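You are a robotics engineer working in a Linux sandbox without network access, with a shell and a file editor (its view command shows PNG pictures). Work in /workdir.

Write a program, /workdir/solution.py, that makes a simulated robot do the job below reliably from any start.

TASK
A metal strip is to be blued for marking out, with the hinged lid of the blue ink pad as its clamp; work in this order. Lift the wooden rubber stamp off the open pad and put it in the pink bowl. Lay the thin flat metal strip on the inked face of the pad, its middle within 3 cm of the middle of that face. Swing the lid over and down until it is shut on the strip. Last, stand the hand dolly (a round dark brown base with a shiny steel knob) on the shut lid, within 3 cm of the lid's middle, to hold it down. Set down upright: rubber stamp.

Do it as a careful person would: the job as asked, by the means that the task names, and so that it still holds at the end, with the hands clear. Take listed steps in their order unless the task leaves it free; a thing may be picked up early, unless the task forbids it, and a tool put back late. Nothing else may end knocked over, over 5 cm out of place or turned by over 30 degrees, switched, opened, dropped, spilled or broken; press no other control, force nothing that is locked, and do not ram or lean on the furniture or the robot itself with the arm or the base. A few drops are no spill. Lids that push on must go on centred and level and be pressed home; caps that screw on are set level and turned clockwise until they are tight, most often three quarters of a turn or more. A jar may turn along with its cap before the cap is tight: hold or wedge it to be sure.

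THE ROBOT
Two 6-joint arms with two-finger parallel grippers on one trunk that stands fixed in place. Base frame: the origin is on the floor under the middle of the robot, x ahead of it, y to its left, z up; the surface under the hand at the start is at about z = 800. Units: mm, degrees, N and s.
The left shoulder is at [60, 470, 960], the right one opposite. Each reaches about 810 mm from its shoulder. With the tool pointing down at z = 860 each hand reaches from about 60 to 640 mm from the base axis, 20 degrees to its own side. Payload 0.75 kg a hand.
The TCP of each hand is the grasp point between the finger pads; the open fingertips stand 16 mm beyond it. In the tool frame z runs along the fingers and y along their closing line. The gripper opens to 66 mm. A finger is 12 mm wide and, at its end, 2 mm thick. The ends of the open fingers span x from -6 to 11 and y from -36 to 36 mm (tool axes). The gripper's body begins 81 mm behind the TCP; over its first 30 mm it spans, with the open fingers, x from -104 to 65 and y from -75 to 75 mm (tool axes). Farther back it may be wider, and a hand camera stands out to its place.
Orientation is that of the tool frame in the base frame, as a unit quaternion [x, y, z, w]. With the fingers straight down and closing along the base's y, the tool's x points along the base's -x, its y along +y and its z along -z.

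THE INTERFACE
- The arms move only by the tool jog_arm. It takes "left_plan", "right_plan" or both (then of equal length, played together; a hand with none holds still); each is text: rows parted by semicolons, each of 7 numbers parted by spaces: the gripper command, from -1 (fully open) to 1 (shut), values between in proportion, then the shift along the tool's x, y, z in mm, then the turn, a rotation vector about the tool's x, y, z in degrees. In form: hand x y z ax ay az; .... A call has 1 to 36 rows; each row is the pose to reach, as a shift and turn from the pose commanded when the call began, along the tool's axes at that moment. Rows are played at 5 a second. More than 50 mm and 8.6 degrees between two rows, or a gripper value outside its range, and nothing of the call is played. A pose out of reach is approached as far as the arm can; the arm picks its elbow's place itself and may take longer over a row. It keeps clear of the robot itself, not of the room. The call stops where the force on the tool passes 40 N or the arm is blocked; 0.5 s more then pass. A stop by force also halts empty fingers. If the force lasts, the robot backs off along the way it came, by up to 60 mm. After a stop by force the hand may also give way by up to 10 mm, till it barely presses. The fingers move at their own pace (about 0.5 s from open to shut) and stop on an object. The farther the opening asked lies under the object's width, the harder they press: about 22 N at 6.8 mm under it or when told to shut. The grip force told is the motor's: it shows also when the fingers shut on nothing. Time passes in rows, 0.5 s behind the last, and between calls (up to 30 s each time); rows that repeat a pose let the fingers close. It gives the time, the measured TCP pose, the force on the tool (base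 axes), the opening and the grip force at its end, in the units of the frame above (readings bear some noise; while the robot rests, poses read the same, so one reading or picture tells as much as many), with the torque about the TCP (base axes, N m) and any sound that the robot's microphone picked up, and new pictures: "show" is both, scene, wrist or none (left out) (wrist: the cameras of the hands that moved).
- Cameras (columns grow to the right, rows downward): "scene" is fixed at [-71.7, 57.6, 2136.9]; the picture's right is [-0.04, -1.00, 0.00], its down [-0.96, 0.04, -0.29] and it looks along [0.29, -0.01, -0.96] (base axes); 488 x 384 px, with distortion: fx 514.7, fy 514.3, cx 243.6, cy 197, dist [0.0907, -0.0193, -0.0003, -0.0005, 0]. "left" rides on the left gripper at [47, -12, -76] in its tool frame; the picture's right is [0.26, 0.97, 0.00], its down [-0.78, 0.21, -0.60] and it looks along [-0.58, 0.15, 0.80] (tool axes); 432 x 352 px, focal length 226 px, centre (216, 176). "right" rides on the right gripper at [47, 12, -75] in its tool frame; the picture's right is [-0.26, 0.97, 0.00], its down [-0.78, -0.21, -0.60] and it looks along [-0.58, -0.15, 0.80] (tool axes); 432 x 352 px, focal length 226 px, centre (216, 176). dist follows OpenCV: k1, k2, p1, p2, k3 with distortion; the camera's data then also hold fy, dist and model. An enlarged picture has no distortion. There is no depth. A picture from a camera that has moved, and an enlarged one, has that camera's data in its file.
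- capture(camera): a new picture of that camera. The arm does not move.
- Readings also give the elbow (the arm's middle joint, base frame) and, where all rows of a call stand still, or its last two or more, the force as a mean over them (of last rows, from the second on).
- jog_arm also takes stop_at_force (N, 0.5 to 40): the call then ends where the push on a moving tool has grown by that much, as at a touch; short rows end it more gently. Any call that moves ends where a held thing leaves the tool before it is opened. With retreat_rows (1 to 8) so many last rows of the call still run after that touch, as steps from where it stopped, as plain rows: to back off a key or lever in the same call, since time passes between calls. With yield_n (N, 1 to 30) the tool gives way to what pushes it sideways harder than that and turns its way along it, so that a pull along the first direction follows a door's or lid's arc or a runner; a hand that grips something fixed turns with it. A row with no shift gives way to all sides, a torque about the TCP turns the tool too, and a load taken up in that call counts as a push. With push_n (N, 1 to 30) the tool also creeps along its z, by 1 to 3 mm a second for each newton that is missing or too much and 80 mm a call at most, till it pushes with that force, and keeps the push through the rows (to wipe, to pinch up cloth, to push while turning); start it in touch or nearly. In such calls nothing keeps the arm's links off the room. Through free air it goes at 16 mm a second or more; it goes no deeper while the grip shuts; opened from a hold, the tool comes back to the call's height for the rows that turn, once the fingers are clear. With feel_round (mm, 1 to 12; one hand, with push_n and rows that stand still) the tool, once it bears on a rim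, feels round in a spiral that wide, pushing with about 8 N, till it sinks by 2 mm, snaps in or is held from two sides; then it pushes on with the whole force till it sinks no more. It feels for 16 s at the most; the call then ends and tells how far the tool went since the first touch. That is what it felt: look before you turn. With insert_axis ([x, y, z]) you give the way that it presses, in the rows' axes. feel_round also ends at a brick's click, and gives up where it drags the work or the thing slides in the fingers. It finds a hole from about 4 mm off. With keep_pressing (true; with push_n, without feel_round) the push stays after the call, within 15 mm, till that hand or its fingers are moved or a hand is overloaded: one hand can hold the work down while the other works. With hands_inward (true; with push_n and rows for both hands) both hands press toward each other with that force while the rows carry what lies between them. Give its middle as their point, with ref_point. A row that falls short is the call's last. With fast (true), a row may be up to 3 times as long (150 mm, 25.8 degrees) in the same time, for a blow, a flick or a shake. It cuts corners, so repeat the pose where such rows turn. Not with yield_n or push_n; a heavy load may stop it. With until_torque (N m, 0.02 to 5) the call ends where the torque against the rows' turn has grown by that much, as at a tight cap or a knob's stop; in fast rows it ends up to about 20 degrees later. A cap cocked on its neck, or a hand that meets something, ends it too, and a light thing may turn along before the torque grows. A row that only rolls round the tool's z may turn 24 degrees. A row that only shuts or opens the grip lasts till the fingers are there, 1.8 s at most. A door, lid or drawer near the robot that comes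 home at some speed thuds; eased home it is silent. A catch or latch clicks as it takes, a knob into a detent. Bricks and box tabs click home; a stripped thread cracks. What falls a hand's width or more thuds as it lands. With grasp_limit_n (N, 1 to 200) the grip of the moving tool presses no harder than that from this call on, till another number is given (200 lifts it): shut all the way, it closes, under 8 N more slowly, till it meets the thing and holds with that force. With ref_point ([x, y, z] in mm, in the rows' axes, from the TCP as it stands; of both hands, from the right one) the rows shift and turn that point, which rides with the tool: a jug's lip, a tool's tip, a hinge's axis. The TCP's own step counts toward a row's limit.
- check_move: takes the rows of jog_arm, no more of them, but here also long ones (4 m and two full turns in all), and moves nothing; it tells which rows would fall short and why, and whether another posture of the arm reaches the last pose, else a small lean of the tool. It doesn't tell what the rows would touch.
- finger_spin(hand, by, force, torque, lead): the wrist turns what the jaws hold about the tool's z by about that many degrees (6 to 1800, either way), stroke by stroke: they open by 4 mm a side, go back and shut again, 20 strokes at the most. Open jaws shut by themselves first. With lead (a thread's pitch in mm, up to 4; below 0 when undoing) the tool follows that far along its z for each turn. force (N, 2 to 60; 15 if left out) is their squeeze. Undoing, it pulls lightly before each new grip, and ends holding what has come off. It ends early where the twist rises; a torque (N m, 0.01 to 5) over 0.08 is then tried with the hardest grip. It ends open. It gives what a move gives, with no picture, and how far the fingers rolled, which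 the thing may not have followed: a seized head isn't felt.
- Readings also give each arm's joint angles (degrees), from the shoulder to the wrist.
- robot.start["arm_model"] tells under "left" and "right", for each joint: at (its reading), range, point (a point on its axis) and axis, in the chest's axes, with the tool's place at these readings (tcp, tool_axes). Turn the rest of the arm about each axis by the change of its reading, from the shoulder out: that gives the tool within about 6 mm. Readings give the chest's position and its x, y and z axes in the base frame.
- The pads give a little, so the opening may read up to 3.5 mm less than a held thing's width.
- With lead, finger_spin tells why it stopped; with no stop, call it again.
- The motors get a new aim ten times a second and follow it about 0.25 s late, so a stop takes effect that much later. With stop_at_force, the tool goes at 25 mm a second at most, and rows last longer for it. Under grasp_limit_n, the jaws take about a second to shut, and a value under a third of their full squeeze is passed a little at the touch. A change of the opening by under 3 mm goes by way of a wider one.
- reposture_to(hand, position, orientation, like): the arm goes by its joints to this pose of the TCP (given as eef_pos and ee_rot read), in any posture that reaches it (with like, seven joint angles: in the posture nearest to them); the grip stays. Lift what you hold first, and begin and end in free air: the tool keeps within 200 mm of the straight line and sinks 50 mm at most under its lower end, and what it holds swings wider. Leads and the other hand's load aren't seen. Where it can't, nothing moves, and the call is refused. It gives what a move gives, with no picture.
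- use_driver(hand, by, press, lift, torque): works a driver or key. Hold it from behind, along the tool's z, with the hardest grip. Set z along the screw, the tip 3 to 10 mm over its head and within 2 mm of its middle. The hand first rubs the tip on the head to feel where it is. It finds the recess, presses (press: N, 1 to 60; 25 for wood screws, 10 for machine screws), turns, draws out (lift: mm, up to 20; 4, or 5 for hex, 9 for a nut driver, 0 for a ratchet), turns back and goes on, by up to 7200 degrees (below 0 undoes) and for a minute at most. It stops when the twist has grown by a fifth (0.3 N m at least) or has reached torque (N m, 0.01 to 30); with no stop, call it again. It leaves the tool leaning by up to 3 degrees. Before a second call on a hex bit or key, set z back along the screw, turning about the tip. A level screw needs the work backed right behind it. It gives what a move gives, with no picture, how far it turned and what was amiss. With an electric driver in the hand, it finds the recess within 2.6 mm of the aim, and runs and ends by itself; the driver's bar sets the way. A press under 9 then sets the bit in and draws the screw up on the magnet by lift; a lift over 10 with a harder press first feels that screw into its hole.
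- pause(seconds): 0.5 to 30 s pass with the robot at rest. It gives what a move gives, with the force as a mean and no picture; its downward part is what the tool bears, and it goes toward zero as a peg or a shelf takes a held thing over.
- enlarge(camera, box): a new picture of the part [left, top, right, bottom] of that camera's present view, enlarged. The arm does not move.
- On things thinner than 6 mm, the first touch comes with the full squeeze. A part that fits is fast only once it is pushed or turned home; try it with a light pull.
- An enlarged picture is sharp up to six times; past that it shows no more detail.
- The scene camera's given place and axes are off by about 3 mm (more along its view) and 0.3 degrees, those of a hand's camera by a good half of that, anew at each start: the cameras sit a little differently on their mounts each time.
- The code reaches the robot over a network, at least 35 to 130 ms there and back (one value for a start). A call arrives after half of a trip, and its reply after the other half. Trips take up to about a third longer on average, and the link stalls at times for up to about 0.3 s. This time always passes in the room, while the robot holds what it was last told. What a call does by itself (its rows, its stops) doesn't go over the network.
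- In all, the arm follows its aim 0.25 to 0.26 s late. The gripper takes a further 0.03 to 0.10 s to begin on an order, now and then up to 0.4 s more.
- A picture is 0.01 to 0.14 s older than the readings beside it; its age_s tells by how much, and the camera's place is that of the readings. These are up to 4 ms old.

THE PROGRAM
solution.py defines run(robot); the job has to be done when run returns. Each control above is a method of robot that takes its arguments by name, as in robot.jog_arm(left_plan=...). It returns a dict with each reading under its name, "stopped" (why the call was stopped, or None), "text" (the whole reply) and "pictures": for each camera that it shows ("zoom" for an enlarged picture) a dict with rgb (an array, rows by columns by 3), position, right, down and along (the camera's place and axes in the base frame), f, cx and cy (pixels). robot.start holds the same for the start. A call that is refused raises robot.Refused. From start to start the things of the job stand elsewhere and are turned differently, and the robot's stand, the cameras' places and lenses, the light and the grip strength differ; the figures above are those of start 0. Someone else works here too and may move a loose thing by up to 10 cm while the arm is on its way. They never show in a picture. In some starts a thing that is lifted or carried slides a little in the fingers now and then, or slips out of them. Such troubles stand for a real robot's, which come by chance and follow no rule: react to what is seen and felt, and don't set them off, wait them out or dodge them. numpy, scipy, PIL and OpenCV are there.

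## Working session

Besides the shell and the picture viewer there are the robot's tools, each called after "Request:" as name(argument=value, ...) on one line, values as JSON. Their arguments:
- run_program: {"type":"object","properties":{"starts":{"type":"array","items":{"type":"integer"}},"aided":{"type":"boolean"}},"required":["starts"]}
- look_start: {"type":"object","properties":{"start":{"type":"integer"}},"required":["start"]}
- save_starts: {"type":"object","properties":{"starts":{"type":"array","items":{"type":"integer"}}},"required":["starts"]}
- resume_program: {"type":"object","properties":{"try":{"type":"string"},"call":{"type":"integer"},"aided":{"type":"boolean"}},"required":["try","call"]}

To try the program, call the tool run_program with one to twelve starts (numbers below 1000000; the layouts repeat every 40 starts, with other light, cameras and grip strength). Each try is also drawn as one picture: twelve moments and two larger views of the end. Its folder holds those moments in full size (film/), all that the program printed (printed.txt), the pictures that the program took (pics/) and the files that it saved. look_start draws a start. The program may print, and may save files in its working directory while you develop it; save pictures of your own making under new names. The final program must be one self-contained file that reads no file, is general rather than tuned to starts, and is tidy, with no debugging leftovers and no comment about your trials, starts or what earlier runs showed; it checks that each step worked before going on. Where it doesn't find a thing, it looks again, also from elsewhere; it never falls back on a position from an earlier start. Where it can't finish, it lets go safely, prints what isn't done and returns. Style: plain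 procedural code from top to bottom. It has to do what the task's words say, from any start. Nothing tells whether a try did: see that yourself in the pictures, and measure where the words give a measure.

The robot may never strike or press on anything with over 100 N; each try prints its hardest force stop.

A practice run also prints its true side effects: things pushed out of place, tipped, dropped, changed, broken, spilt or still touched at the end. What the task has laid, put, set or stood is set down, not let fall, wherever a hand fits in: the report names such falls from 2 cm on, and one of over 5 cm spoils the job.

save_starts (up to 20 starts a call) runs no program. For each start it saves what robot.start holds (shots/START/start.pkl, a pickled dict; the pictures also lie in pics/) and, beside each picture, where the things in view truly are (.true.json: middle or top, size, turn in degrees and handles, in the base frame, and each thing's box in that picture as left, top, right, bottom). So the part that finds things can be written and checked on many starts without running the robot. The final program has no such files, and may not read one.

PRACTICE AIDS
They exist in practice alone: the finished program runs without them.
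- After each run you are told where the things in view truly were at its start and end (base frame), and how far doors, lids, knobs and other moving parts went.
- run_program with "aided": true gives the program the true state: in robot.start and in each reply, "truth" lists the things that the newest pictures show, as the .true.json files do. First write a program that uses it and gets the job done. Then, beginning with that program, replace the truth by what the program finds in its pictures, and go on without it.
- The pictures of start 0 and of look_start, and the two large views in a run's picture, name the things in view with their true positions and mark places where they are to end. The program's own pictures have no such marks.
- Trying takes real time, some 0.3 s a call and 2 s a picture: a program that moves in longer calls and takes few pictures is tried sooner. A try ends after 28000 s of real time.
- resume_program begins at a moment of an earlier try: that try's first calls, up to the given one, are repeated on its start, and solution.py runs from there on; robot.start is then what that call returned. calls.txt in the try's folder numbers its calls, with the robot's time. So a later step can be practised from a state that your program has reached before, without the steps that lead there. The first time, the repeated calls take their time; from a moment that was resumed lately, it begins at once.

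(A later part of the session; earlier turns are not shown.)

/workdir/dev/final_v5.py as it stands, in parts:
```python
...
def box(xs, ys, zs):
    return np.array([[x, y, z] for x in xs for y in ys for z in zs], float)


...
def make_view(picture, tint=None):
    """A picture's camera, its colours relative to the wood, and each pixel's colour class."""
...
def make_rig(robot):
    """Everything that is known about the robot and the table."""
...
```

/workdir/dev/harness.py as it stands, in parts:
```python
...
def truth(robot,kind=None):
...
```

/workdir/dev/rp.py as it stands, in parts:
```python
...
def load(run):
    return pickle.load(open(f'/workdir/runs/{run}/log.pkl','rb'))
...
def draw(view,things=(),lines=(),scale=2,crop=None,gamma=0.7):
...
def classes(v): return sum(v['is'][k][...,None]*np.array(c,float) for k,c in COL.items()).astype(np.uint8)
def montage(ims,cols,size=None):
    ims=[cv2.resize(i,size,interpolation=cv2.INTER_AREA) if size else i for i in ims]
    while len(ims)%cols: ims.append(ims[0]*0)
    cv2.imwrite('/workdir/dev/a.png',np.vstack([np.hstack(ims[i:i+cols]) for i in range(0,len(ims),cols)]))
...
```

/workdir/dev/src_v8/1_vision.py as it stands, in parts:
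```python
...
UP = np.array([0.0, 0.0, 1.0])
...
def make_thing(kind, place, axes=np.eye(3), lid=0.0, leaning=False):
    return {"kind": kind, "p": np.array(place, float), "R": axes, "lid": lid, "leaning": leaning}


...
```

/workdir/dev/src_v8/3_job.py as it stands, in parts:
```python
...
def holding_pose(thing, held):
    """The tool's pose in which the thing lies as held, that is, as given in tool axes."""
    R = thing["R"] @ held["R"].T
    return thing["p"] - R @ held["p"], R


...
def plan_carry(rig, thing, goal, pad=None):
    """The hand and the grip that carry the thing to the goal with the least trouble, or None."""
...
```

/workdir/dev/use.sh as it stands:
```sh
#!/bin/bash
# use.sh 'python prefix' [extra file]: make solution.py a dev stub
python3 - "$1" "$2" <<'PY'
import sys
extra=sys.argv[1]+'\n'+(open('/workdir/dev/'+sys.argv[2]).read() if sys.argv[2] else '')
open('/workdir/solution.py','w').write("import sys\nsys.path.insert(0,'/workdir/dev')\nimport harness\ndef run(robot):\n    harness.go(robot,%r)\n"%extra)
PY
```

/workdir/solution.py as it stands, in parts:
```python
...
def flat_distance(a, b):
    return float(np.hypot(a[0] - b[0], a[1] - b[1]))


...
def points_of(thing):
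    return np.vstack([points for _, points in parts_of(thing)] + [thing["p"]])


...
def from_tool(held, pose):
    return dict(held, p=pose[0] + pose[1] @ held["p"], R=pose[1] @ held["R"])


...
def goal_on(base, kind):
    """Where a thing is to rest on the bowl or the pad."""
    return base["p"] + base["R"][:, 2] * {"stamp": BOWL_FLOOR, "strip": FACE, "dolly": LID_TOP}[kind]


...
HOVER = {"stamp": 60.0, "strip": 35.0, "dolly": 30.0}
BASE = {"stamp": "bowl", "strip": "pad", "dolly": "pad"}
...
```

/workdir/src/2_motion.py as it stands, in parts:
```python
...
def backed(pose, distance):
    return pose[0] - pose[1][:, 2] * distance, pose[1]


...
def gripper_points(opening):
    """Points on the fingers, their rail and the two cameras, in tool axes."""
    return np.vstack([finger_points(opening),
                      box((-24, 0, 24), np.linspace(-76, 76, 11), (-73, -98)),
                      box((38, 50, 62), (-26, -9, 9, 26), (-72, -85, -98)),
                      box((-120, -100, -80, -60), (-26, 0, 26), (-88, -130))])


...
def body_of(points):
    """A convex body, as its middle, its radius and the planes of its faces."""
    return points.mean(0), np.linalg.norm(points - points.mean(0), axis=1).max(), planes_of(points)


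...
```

View /workdir/dev/b.png

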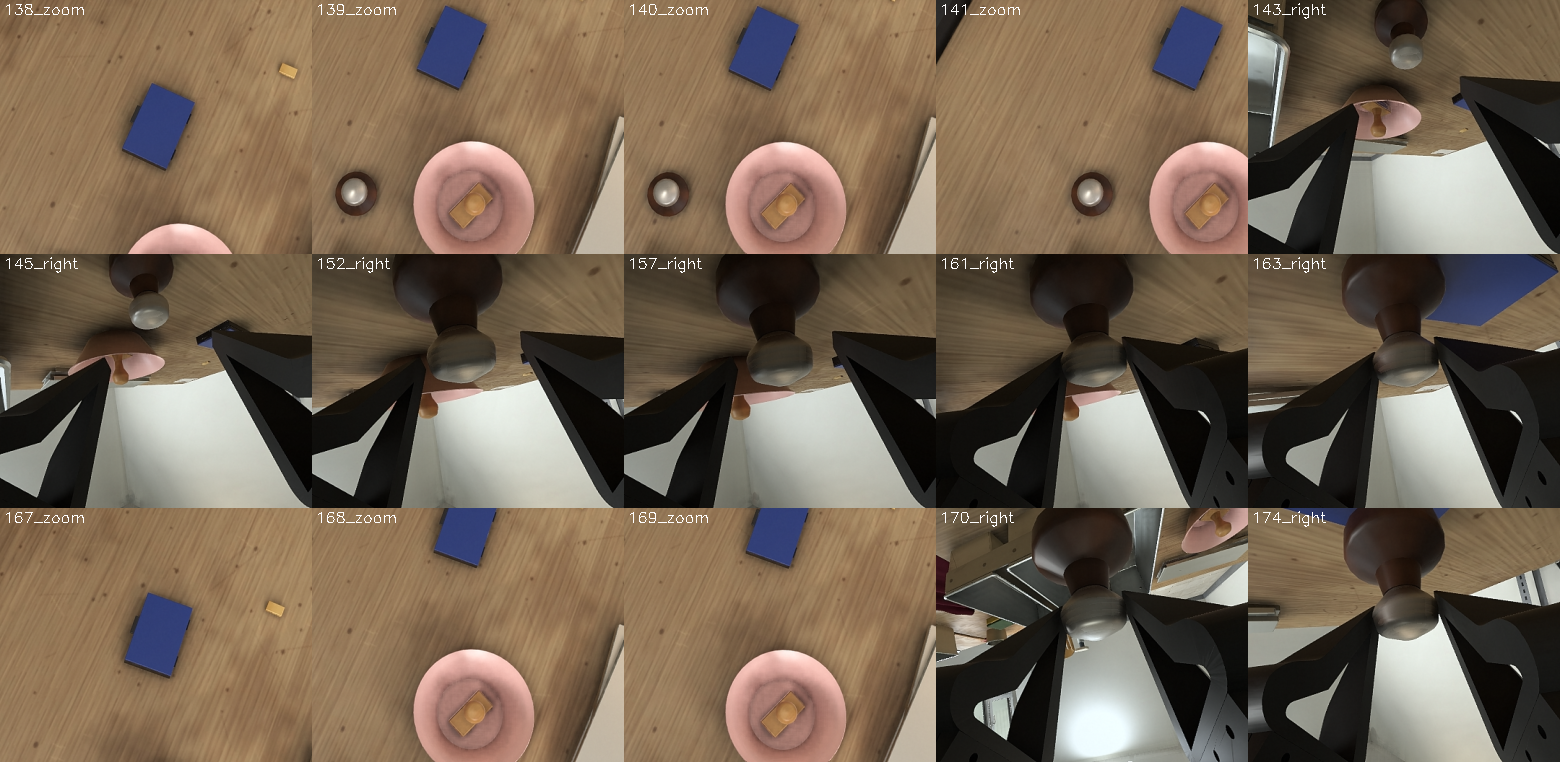

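```bash
cd /workdir && cp dev/final_v5.py solution.py && cat > dev/sag.py <<'EOF'
exec(open('dev/rp.py').read())
out={k:[] for k in HOVER}
for d in sorted(sum((glob.glob(f'runs/{a}_*') for a in sys.argv[1:]),[])):
    try: rec=pickle.load(open(d+'/rec.pkl','rb')); log=load(d[5:])
    except Exception: continue
    V=[r for r in rec if r['what']=='view' and r['held']]
    for a,b in zip(V,V[1:]):
        k=b['held']['kind']
        if a['held']['kind']!=k or b['i']-a['i']>7 or BASE[k] not in b['things']: continue
        lo=[points_of(from_tool(r['held'],r['tool']))[:,2].min() for r in (a,b)]
        t=from_tool(b['held'],b['tool']); g=goal_on(b['things'][BASE[k]],k)
        if flat_distance(t['p'],g)>40: continue
        o=[log[j][2] for j in range(b['i'],0,-1) if log[j][0]=='jog_arm'][0]
        out[k].append((lo[1]-g[2]-HOVER[k],lo[0]-800,o[b['hand']+'_joint angles'][3],flat_distance(t['p'],g),b['hand'],d[5:]))
for k,v in out.items():
    v.sort(); print(k,len(v),np.percentile([x[0] for x in v],(0,5,25,50,75,100)))
    for x in v[:7]: print('   sag %.0f lifted %.0f elbow %.0f off %.0f %s %s'%x)
EOF
python dev/sag.py 03? 04? 05[0-5]
```

```text
stamp 89 [-7.5 -4.1 -2.3 -0.5  1.  35.3]
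   sag -7 lifted 15 elbow 53 off 29 right 045_start246
   sag -5 lifted 31 elbow 50 off 6 right 053_start264
   sag -4 lifted 33 elbow 50 off 2 right 046_start238
   sag -4 lifted 31 elbow 48 off 5 right 050_start264
   sag -4 lifted 22 elbow 46 off 3 right 034_start229
   sag -4 lifted 40 elbow 54 off 2 right 032_start219
   sag -4 lifted 30 elbow 50 off 5 right 052_start264
strip 83 [-7.3 -4.6 -2.9 -1.1  0.5 42.5]
   sag -7 lifted 27 elbow 49 off 7 left 045_start246
   sag -6 lifted 41 elbow 48 off 7 left 045_start246
   sag -5 lifted 18 elbow 57 off 5 left 046_start226
   sag -5 lifted 38 elbow 83 off 4 left 032_start212
   sag -5 lifted 15 elbow 57 off 6 left 053_start146
   sag -5 lifted 18 elbow 58 off 5 left 034_start226
   sag -4 lifted 18 elbow 47 off 2 left 045_start242
dolly 71 [-5.4 -3.1 -0.9  0.6  2.8 98.6]
   sag -5 lifted 230 elbow 54 off 4 right 039_start251
   sag -5 lifted 16 elbow 49 off 3 right 055_start250
   sag -5 lifted 230 elbow 55 off 2 right 039_start244
   sag -3 lifted 16 elbow 48 off 3 right 055_start242
   sag -3 lifted 18 elbow 38 off 2 right 050_start264
   sag -3 lifted 13 elbow 61 off 3 right 053_start251
   sag -3 lifted 17 elbow 37 off 4 right 053_start264
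```

```bash
cd /workdir && cat > solution.py <<'EOF'
import sys
sys.path.insert(0,'/workdir/dev')
import harness
def run(robot):
    s=robot.start
    print(s['stopped'],s['right_eef_pos'],s['right_wrist_force'],s['right_width'],s['right_joint angles'])
    print(harness.truth(robot,'dolly'))
    for dz in (0,0):
        s=robot.jog_arm(right_plan='1 0 0 0 0 0 0' if s['right_gripper_force']>5 else '%.2f 0 0 0 0 0 0'%(1-s['right_width']/33))
    print(s['text'][:900])
EOF
```

```text
(no output)
```

Request:
resume_program(try="061_start315", call=137, aided=true)

```text
start 315: the program ran to its end; ended at 182 s after 3 calls; force stops 0; side effects: dolly is still touched; tin set is still touched; picture: runs/063_start315/film.png
truly, at the start (base frame, mm): rubber stamp middle [530.0, 50.0, 851.0], turned -90.0 degrees; pink bowl top [656.0, -150.0, 804.0], turned -132.0 degrees; aluminium offcut middle [623.0, 212.0, 801.0], turned -90.0 degrees; ink pad middle [540.0, 50.0, 806.0], turned -90.0 degrees; ink pad lid middle [601.0, 50.0, 841.0], turned to 120.6 degrees (shut 0.0, open 170.0); hand dolly middle [443.0, -151.0, 831.0], turned -119.0 degrees; wood chip middle [690.0, 220.0, 802.0], turned -90.0 degrees
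truly, at the end (base frame, mm): rubber stamp middle [657.0, -150.0, 842.0], turned -112.0 degrees; aluminium offcut middle [537.0, 48.0, 814.0], turned -61.0 degrees; ink pad middle [541.0, 52.0, 806.0], turned -90.0 degrees; ink pad lid middle [540.0, 52.0, 817.0], turned to 1.1 degrees (shut 0.0, open 170.0); hand dolly middle [496.0, -222.0, 834.0], turned -117.0 degrees; pink bowl middle [657.0, -149.0, 828.0], turned -132.0 degrees; small tin lid middle [865.0, -88.0, 825.0], turned -4.0 degrees; small tin lid middle [865.0, -84.0, 805.0], turned -4.0 degrees; small tin lid middle [867.0, -86.0, 815.0], turned 3.0 degrees
truly, parts that move: ink pad lid turns from 0 (shut) to 170 (open) degrees: 120.6 at the start, 1 to 122.1 on the way, 1.1 at the end
None [500.6, -227.3, 860.2] [10.5, 12.9, 4.8] 36.0 [21.1, 21.7, 0.0, 113.1, 74.3, 20.6, -93.2]
[([496.0, -221.0, 834.0], -117.0, 3)]
clock: 181.8
left_eef_pos: [250.1, 476.3, 1036.1]
left_ee_rot: [0.024, 0.999, -0.006, -0.025]
left_wrist_force: [2.9, -0.5, -0.4]
left_mean force: [2.94, -0.17, 0.19]
left_moment: [-0.05, -0.04, -0.01]
left_width: 65.8
left_gripper_force: 0.1
left_joint angles: [-2.4, -30.2, 0.0, 122.8, 0.5, 90.3, -5.1]
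left_elbow: [-38.9, 466.0, 1248.9]
right_eef_pos: [499.8, -228.0, 860.2]
right_ee_rot: [-0.379, 0.848, 0.166, 0.33]
right_wrist_force: [12.0, 12.3, 3.7]
right_mean force: [12.0, 11.96, 3.39]
right_moment: [-1.82, -0.04, 0.22]
right_width: 36.0
right_gripper_force: 25.1
right_joint angles: [21.1, 21.6, 0.0, 113.3, 74.2, 20.7, -93.1]
right_elbow: [215.1, -409.9, 1217.1]
right joints allow a turn about the tool's z of: [260.0, -80.0]
chest position: [-0.1, 0.3, 960.0]
chest axes: [[1.0, 0.0, 0.0001], [0.0, 1.0, -0.0003], [-0.0001, 0.0003, 1.0]]
```

Request:
resume_program(try="061_start315", call=134, aided=true)

```text
start 315: the program ran to its end; ended at 178 s after 3 calls; force stops 0; side effects: tin set is still touched; picture: runs/064_start315/film.png
truly, at the start (base frame, mm): rubber stamp middle [530.0, 50.0, 851.0], turned -90.0 degrees; pink bowl top [656.0, -150.0, 804.0], turned -132.0 degrees; aluminium offcut middle [623.0, 212.0, 801.0], turned -90.0 degrees; ink pad middle [540.0, 50.0, 806.0], turned -90.0 degrees; ink pad lid middle [601.0, 50.0, 841.0], turned to 120.6 degrees (shut 0.0, open 170.0); hand dolly middle [443.0, -151.0, 831.0], turned -119.0 degrees; wood chip middle [690.0, 220.0, 802.0], turned -90.0 degrees
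truly, at the end (base frame, mm): rubber stamp middle [657.0, -150.0, 842.0], turned -112.0 degrees; aluminium offcut middle [537.0, 48.0, 814.0], turned -61.0 degrees; ink pad middle [541.0, 52.0, 806.0], turned -90.0 degrees; ink pad lid middle [540.0, 52.0, 817.0], turned to 1.1 degrees (shut 0.0, open 170.0); hand dolly middle [499.0, -205.0, 832.0], turned -114.0 degrees; pink bowl middle [657.0, -149.0, 828.0], turned -132.0 degrees; small tin lid middle [865.0, -88.0, 825.0], turned -4.0 degrees; small tin lid middle [865.0, -84.0, 805.0], turned -4.0 degrees; small tin lid middle [867.0, -86.0, 815.0], turned 3.0 degrees
truly, parts that move: ink pad lid turns from 0 (shut) to 170 (open) degrees: 120.6 at the start, 1 to 122.1 on the way, 1.1 at the end
None [502.4, -210.6, 857.8] [-9.3, 12.8, 27.2] 61.6 [23.0, 23.2, 0.0, 112.0, 79.9, 19.5, -101.9]
[([499.0, -205.0, 832.0], -114.0, 0)]
clock: 177.9
left_eef_pos: [250.1, 476.2, 1036.1]
left_ee_rot: [0.024, 0.999, -0.006, -0.025]
left_wrist_force: [2.7, 0.3, -0.6]
left_mean force: [2.99, -0.3, -0.27]
left_moment: [0.01, -0.03, 0.07]
left_width: 65.8
left_gripper_force: 0.1
left_joint angles: [-2.4, -30.2, 0.0, 122.8, 0.5, 90.3, -5.1]
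left_elbow: [-38.9, 466.0, 1248.9]
right_eef_pos: [502.3, -210.7, 857.7]
right_ee_rot: [-0.412, 0.827, 0.158, 0.347]
right_wrist_force: [-8.3, 11.7, 26.1]
right_mean force: [-8.05, 12.71, 26.88]
right_moment: [-4.34, -0.84, -0.85]
right_width: 61.6
right_gripper_force: 0.0
right_joint angles: [23.0, 23.2, 0.0, 112.0, 79.8, 19.5, -101.9]
right_elbow: [219.1, -401.9, 1212.1]
right joints allow a turn about the tool's z of: [270.0, -80.0]
chest position: [-0.5, 0.6, 960.1]
chest axes: [[1.0, 0.0, 0.0007], [0.0, 1.0, -0.0007], [-0.0007, 0.0007, 1.0]]
```

```bash
cd /workdir && dev/use.sh "" ""
```

```text
(no output)
```

Request:
run_program(starts=[315,313], aided=true)

```text
start 315: the program ran to its end; ended at 185 s after 141 calls; force stops 0; side effects: none; picture: runs/065_start315/film.png
truly, at the start (base frame, mm): rubber stamp middle [530.0, 50.0, 851.0], turned -90.0 degrees; pink bowl top [656.0, -150.0, 804.0], turned -132.0 degrees; aluminium offcut middle [623.0, 212.0, 801.0], turned -90.0 degrees; ink pad middle [540.0, 50.0, 806.0], turned -90.0 degrees; ink pad lid middle [601.0, 50.0, 841.0], turned to 120.6 degrees (shut 0.0, open 170.0); hand dolly middle [443.0, -151.0, 831.0], turned -119.0 degrees; wood chip middle [690.0, 220.0, 802.0], turned -90.0 degrees
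truly, at the end (base frame, mm): rubber stamp middle [658.0, -149.0, 842.0], turned -113.0 degrees; ink pad middle [538.0, 53.0, 806.0], turned -90.0 degrees; ink pad lid middle [537.0, 53.0, 817.0], turned to 0.6 degrees (shut 0.0, open 170.0); hand dolly middle [539.0, 56.0, 850.0], turned -90.0 degrees; large loaf tin set middle [645.0, -500.0, 855.0], turned -90.0 degrees
truly, parts that move: ink pad lid turns from 0 (shut) to 170 (open) degrees: 120.6 at the start, 0.2 to 121.8 on the way, 0.6 at the end

start 313: the program ran to its end; ended at 177 s after 124 calls; force stops 0; side effects: none; picture: runs/065_start313/film.png
truly, at the start (base frame, mm): rubber stamp middle [282.0, 0.0, 851.0], turned -90.0 degrees; pink bowl top [372.0, -190.0, 804.0], turned -90.0 degrees; aluminium offcut middle [360.0, 144.0, 801.0], turned -90.0 degrees; ink pad middle [292.0, 0.0, 806.0], turned -90.0 degrees; ink pad lid middle [353.0, 0.0, 841.0], turned to 120.6 degrees (shut 0.0, open 170.0); hand dolly middle [239.0, -119.0, 831.0], turned 74.0 degrees; pink bowl middle [372.0, -190.0, 828.0], turned -90.0 degrees; wood chip middle [442.0, 170.0, 802.0], turned -90.0 degrees
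truly, at the end (base frame, mm): rubber stamp middle [371.0, -189.0, 842.0], turned -114.0 degrees; ink pad middle [294.0, 2.0, 806.0], turned -90.0 degrees; ink pad lid middle [293.0, 2.0, 817.0], turned to 0.6 degrees (shut 0.0, open 170.0); hand dolly middle [295.0, 1.0, 850.0], turned 74.0 degrees; pink bowl middle [372.0, -190.0, 828.0], turned -90.0 degrees; wood chip middle [442.0, 170.0, 802.0], turned -90.0 degrees; large loaf tin set middle [645.0, -550.0, 855.0], turned -90.0 degrees
truly, parts that move: ink pad lid turns from 0 (shut) to 170 (open) degrees: 120.6 at the start, 0.3 to 122 on the way, 0.6 at the end
```

```bash
cd /workdir && cp dev/final_v5.py solution.py && python - <<'EOF'
exec(open('dev/rp.py').read())
seen={}
for d in sorted(glob.glob('runs/05[0-5]_*')+glob.glob('runs/04[4-7]_*')+glob.glob('runs/065_*')):
    try: log=load(d[5:])
    except Exception: continue
    for n,k,o in log[:40]:
        T=o.get('truth')
        if not T: continue
        T=T['things'] if isinstance(T,dict) and 'things' in T else T
        if isinstance(T,dict): T=[t for v in T.values() for t in (v['things'] if isinstance(v,dict) else v)]
        for t in T:
            if not any(w in t['name'] for w in ('stamp','bowl','offcut','ink pad','dolly')): seen.setdefault((t['name'],tuple(t.get('size') or ())),set()).add((int(d.split('start')[1])%40,tuple(t.get('centre') or ())))
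for k,v in seen.items(): print(k,sorted(v)[:12])
S=pickle.load(open('shots/0/start.pkl','rb')); print(make_rig(types.SimpleNamespace(start=S))['right']['links'])
def pic(f):
    j=json.load(open(f[:-4]+'.json')); j['rgb']=cv2.imread(f)[:,:,::-1].copy(); return j
ims=[]
for s in ('061_start315','060_start300','060_start306','057_start294'):
    f=[f for f in sorted(glob.glob(f'runs/{s}/pics/*scene.png'))][1]; v=make_view(pic(f))
    g=[(box([x],np.arange(-600,601,100),[800]),(0,255,0)) for x in range(200,1001,100)]
    ims+=[draw(v,lines=g,scale=1),classes(v)]
montage(ims[0::2]+ims[1::2],4)
EOF
```

```text
('wood chip', (16.0, 26.0, 5.0)) [(2, (721.0, 120.0, 802.0)), (4, (672.0, 220.0, 802.0)), (6, (784.0, 320.0, 802.0)), (7, (600.0, 232.0, 802.0)), (8, (515.0, 220.0, 802.0)), (10, (600.0, 154.0, 802.0)), (11, (661.0, 220.0, 802.0)), (18, (708.0, 220.0, 802.0)), (24, (488.0, 220.0, 802.0)), (26, (720.0, 120.0, 802.0)), (27, (437.0, 170.0, 802.0)), (33, (442.0, 170.0, 802.0))]
('small tin lid', (97.0, 298.0, 10.0)) [(2, (915.0, -188.0, 825.0)), (2, (915.0, -184.0, 805.0)), (2, (917.0, -186.0, 815.0)), (4, (915.0, -88.0, 825.0)), (4, (915.0, -84.0, 805.0)), (4, (917.0, -86.0, 815.0)), (6, (915.0, 12.0, 825.0)), (6, (915.0, 16.0, 805.0)), (6, (917.0, 14.0, 815.0)), (7, (915.0, -138.0, 825.0)), (7, (915.0, -134.0, 805.0)), (7, (917.0, -136.0, 815.0))]
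('large loaf tin set', (400.0, 318.0, 110.0)) [(2, (695.0, -600.0, 855.0)), (4, (695.0, -500.0, 855.0)), (6, (695.0, -400.0, 855.0)), (7, (695.0, -550.0, 855.0)), (8, (695.0, -500.0, 855.0)), (11, (695.0, -500.0, 855.0)), (18, (695.0, -500.0, 855.0)), (24, (645.0, -500.0, 855.0)), (26, (695.0, -600.0, 855.0)), (27, (645.0, -550.0, 855.0)), (33, (645.0, -550.0, 855.0)), (34, (695.0, -600.0, 855.0))]
('large tin lid', (128.0, 336.0, 10.0)) [(2, (965.0, -588.0, 825.0)), (2, (965.0, -584.0, 805.0)), (2, (968.0, -586.0, 815.0)), (4, (965.0, -488.0, 825.0)), (4, (965.0, -484.0, 805.0)), (4, (968.0, -486.0, 815.0)), (11, (965.0, -488.0, 825.0)), (11, (965.0, -484.0, 805.0)), (11, (968.0, -486.0, 815.0)), (18, (965.0, -488.0, 825.0)), (18, (965.0, -484.0, 805.0)), (18, (968.0, -486.0, 815.0))]
('index card', ()) [(26, (990.0, 315.0, 800.0)), (35, (940.0, 415.0, 800.0))]
[305.8 300.  199.7]
```

View /workdir/dev/a.png

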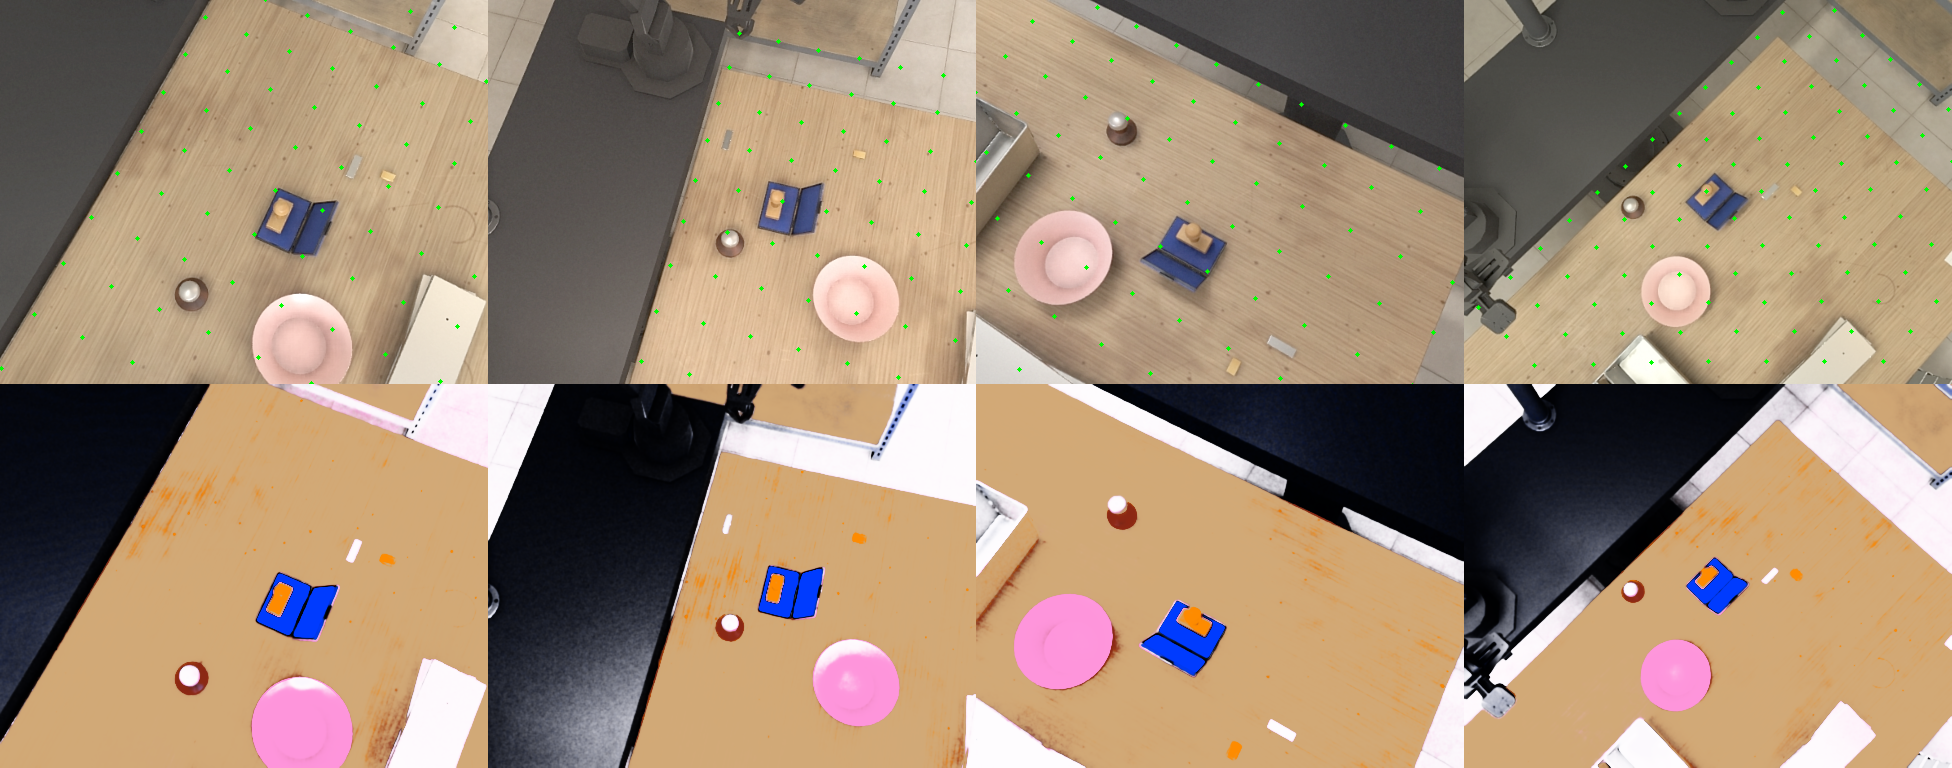

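```bash
cd /workdir && cat > dev/tin0.py <<'EOF'
exec(open('dev/rp.py').read())
tin={}
OFF={'large loaf tin set':(0,0),'small tin lid':(220,414),'large tin lid':(270,14),'index card':(295,915)}
def take(s,T):
    for t in T:
        if t['name'] in OFF and s not in tin: tin[s]=tuple((np.round((np.array(t.get('centre') or t.get('top'))[:2]-OFF[t['name']]-[45,0])/50)*50+[45,0]).tolist())
for s in range(40):
    for f in glob.glob(f'shots/{s}/pics/*.true.json'): take(s,json.load(open(f))['things'])
for d in sorted(glob.glob('runs/0*_*'))[::-1]:
    s=int(d.split('start')[1])%40
    if s in tin: continue
    try: log=load(d[5:])
    except Exception: continue
    for n,k,o in log:
        T=o.get('truth')
        if not T: continue
        T=T['things'] if isinstance(T,dict) and 'things' in T else T
        if isinstance(T,dict): T=[t for v in T.values() for t in (v['things'] if isinstance(v,dict) else v)]
        take(s,T)
print(len(tin),dict(sorted(tin.items()))); pickle.dump(tin,open('dev/tin.pkl','wb'))
EOF
python dev/tin0.py
cat > dev/tin.py <<'EOF'
exec(open('dev/rp.py').read())
from multiprocessing import Pool
TIN=pickle.load(open('dev/tin.pkl','rb'))
def one(s):
    if s not in TIN: return []
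    S=pickle.load(open(f'shots/{s}/start.pkl','rb')); T={t['name']:t.get('centre') or t.get('top') for t in json.load(open(f'shots/{s}/pics/000_scene.true.json'))['things']}
    rig=make_rig(types.SimpleNamespace(start=S)); th=rig['things']; x,y=TIN[s]
    tin=[body_of(box((x-159,x+159),(y-200,y+200),(800,910)))]
    if 'pink bowl' not in T or 'hand dolly' not in T: return [(s,'missing',99,None)]
    for k,n in (('pad','ink pad'),('dolly','hand dolly'),('bowl','pink bowl')): th[k]=make_thing(k,[*T[n][:2],800],lid=120.6*(k=='pad'))
    th['stamp']=make_thing('stamp',[*T['rubber stamp'][:2],813])
    if 'setup' in globals(): setup(rig,s)
    wrist=np.array([[a,b,c] for a in (-35,35) for b in (-35,35) for c in (-130,-165,-200,-235)],float)
    def gap(pose,w):
        pts=np.vstack([gripper_points(w),wrist]); pl=pose[0]+pts@pose[1].T
        return min((pl@tin[0][2][:,:3].T+tin[0][2][:,3]).max(1).min(),99)
    out=[]
    p=plan_carry(rig,th['stamp'],goal_on(th['bowl'],'stamp'),th['bowl'])
    if p: out.append((s,'stamp',gap(holding_pose(p['left'],p['held']),50),round(p['cost'])))
    th['stamp']=make_thing('stamp',th['bowl']['p']+UP*4); th['pad']['lid']=0.0
    rng=np.random.default_rng(s); d0=th['dolly']['p']
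    for i in range(9):
        a,r=rng.uniform(0,6.28),rng.uniform(60,100)*(i>0); q=d0+[r*np.cos(a),r*np.sin(a),0]
        if flat_distance(q,th['bowl']['p'])<125 or flat_distance(q,th['pad']['p'])<100 or q[0]<215 or (q[0]>x-159-40 and q[1]<y+200+40): continue
        th['dolly']=make_thing('dolly',q); p=plan_carry(rig,th['dolly'],goal_on(th['pad'],'dolly'),th['pad'])
        if p:
            pose=holding_pose(th['dolly'],p['held']); out.append((s,'moved' if i else 'dolly',min(gap(backed(pose,b),p['opening']) for b in (0,20,45,70)),(round(p['cost']),q[:2].round(),p['hand'])))
    return out
if __name__=='__main__':
    with Pool(2) as p: R=sum(p.map(one,range(40)),[])
    for k in ('missing','stamp','dolly','moved'):
        v=sorted((r for r in R if r[1]==k),key=lambda r:r[2]); print(k,len(v),'touching',sum(r[2]<3 for r in v),'near',sum(r[2]<20 for r in v))
        for r in v[:10]:
            if r[2]<40 or k=='missing': print('   ',r[0],round(r[2]),r[3])
EOF
time python dev/tin.py
```

```text
37 {0: (645.0, -550.0), 1: (745.0, -550.0), 2: (695.0, -600.0), 3: (695.0, -450.0), 4: (695.0, -500.0), 5: (745.0, -500.0), 6: (695.0, -400.0), 7: (695.0, -550.0), 8: (695.0, -500.0), 9: (745.0, -500.0), 10: (695.0, -700.0), 11: (695.0, -500.0), 12: (645.0, -450.0), 13: (695.0, -550.0), 14: (695.0, -550.0), 15: (745.0, -550.0), 16: (745.0, -500.0), 17: (645.0, -500.0), 18: (695.0, -500.0), 19: (645.0, -550.0), 20: (645.0, -500.0), 21: (695.0, -500.0), 22: (695.0, -600.0), 23: (695.0, -500.0), 24: (645.0, -500.0), 25: (695.0, -450.0), 26: (695.0, -600.0), 27: (645.0, -550.0), 28: (695.0, -500.0), 29: (745.0, -500.0), 30: (695.0, -550.0), 31: (695.0, -450.0), 32: (645.0, -500.0), 33: (645.0, -550.0), 34: (695.0, -600.0), 35: (645.0, -500.0), 38: (695.0, -500.0)}
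missing 0 touching 0 near 0
stamp 37 touching 0 near 0
    4 26 52
    18 26 52
    11 28 37
    23 29 37
    38 33 48
    14 35 12
    12 40 43
dolly 36 touching 0 near 0
moved 241 touching 1 near 4
    35 0 (58, array([ 468., -212.]), 'right')
    35 11 (58, array([ 478., -240.]), 'right')
    35 13 (54, array([ 517., -161.]), 'right')
    26 19 (31, array([ 511., -312.]), 'right')
    35 21 (55, array([ 533., -190.]), 'right')
    4 28 (53, array([ 466., -222.]), 'right')
    4 35 (52, array([ 487., -233.]), 'right')
    32 36 (12, array([ 428., -193.]), 'right')
    4 40 (53, array([ 455., -224.]), 'right')
    38 40 (62, array([ 461., -184.]), 'right')
real	1m11.102s
user	2m4.831s
sys	0m0.306s
```

```bash
cd /workdir && cat > dev/fz.py <<'EOF'
exec(open('dev/rp.py').read())
rows=[]
for d in sorted(sum((glob.glob(f'runs/{a}_*') for a in sys.argv[1:]),[])):
    try: log=load(d[5:])
    except Exception: continue
    for i in range(2,len(log)-1):
        n,k,o=log[i]
        # the reading before a hand picture: the end of a move or of a settle
        if n=='jog_arm' and log[i+1][0]=='capture' and log[i+1][1].get('camera')!='scene':
            h='left' if 'left_plan' in k else 'right'
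            rows.append((o[h+'_wrist_force'][2],o[h+'_joint angles'][3],o[h+'_joint angles'][5],o[h+'_eef_pos'][2],o[h+'_width'],d[5:],i))
rows.sort(reverse=True)
print(len(rows),np.percentile([r[0] for r in rows],(0,1,50,90,99,99.9,100)))
for r in rows[:16]: print('Fz %.1f elbow %.0f wrist %.0f z %.0f width %.0f %s %d'%r)
EOF
python dev/fz.py 04[4-7] 05[0-5] 065
```

```text
1066 [-12.8 -11.2  -2.2   5.7   7.4  14.2  16.7]
Fz 16.7 elbow 47 wrist 52 z 826 width 42 045_start246 104
Fz 14.6 elbow 47 wrist 51 z 826 width 42 045_start246 98
Fz 7.9 elbow 129 wrist 28 z 929 width 66 045_start242 128
Fz 7.8 elbow 141 wrist 58 z 949 width 66 050_start267 72
Fz 7.7 elbow 128 wrist 46 z 933 width 66 053_start274 123
Fz 7.6 elbow 131 wrist 29 z 851 width 62 052_start274 134
Fz 7.6 elbow 130 wrist 27 z 928 width 66 046_start242 107
Fz 7.5 elbow 135 wrist 57 z 898 width 66 050_start267 35
Fz 7.5 elbow 131 wrist 28 z 849 width 62 053_start274 125
Fz 7.5 elbow 124 wrist 41 z 853 width 62 050_start264 111
Fz 7.4 elbow 128 wrist 29 z 925 width 66 046_start226 109
Fz 7.4 elbow 87 wrist 46 z 934 width 66 055_start258 131
Fz 7.3 elbow 119 wrist 56 z 932 width 66 053_start264 112
Fz 7.2 elbow 134 wrist 58 z 898 width 66 052_start267 36
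Fz 7.2 elbow 129 wrist 28 z 929 width 66 055_start242 117
Fz 7.2 elbow 127 wrist 29 z 929 width 66 053_start146 122
```

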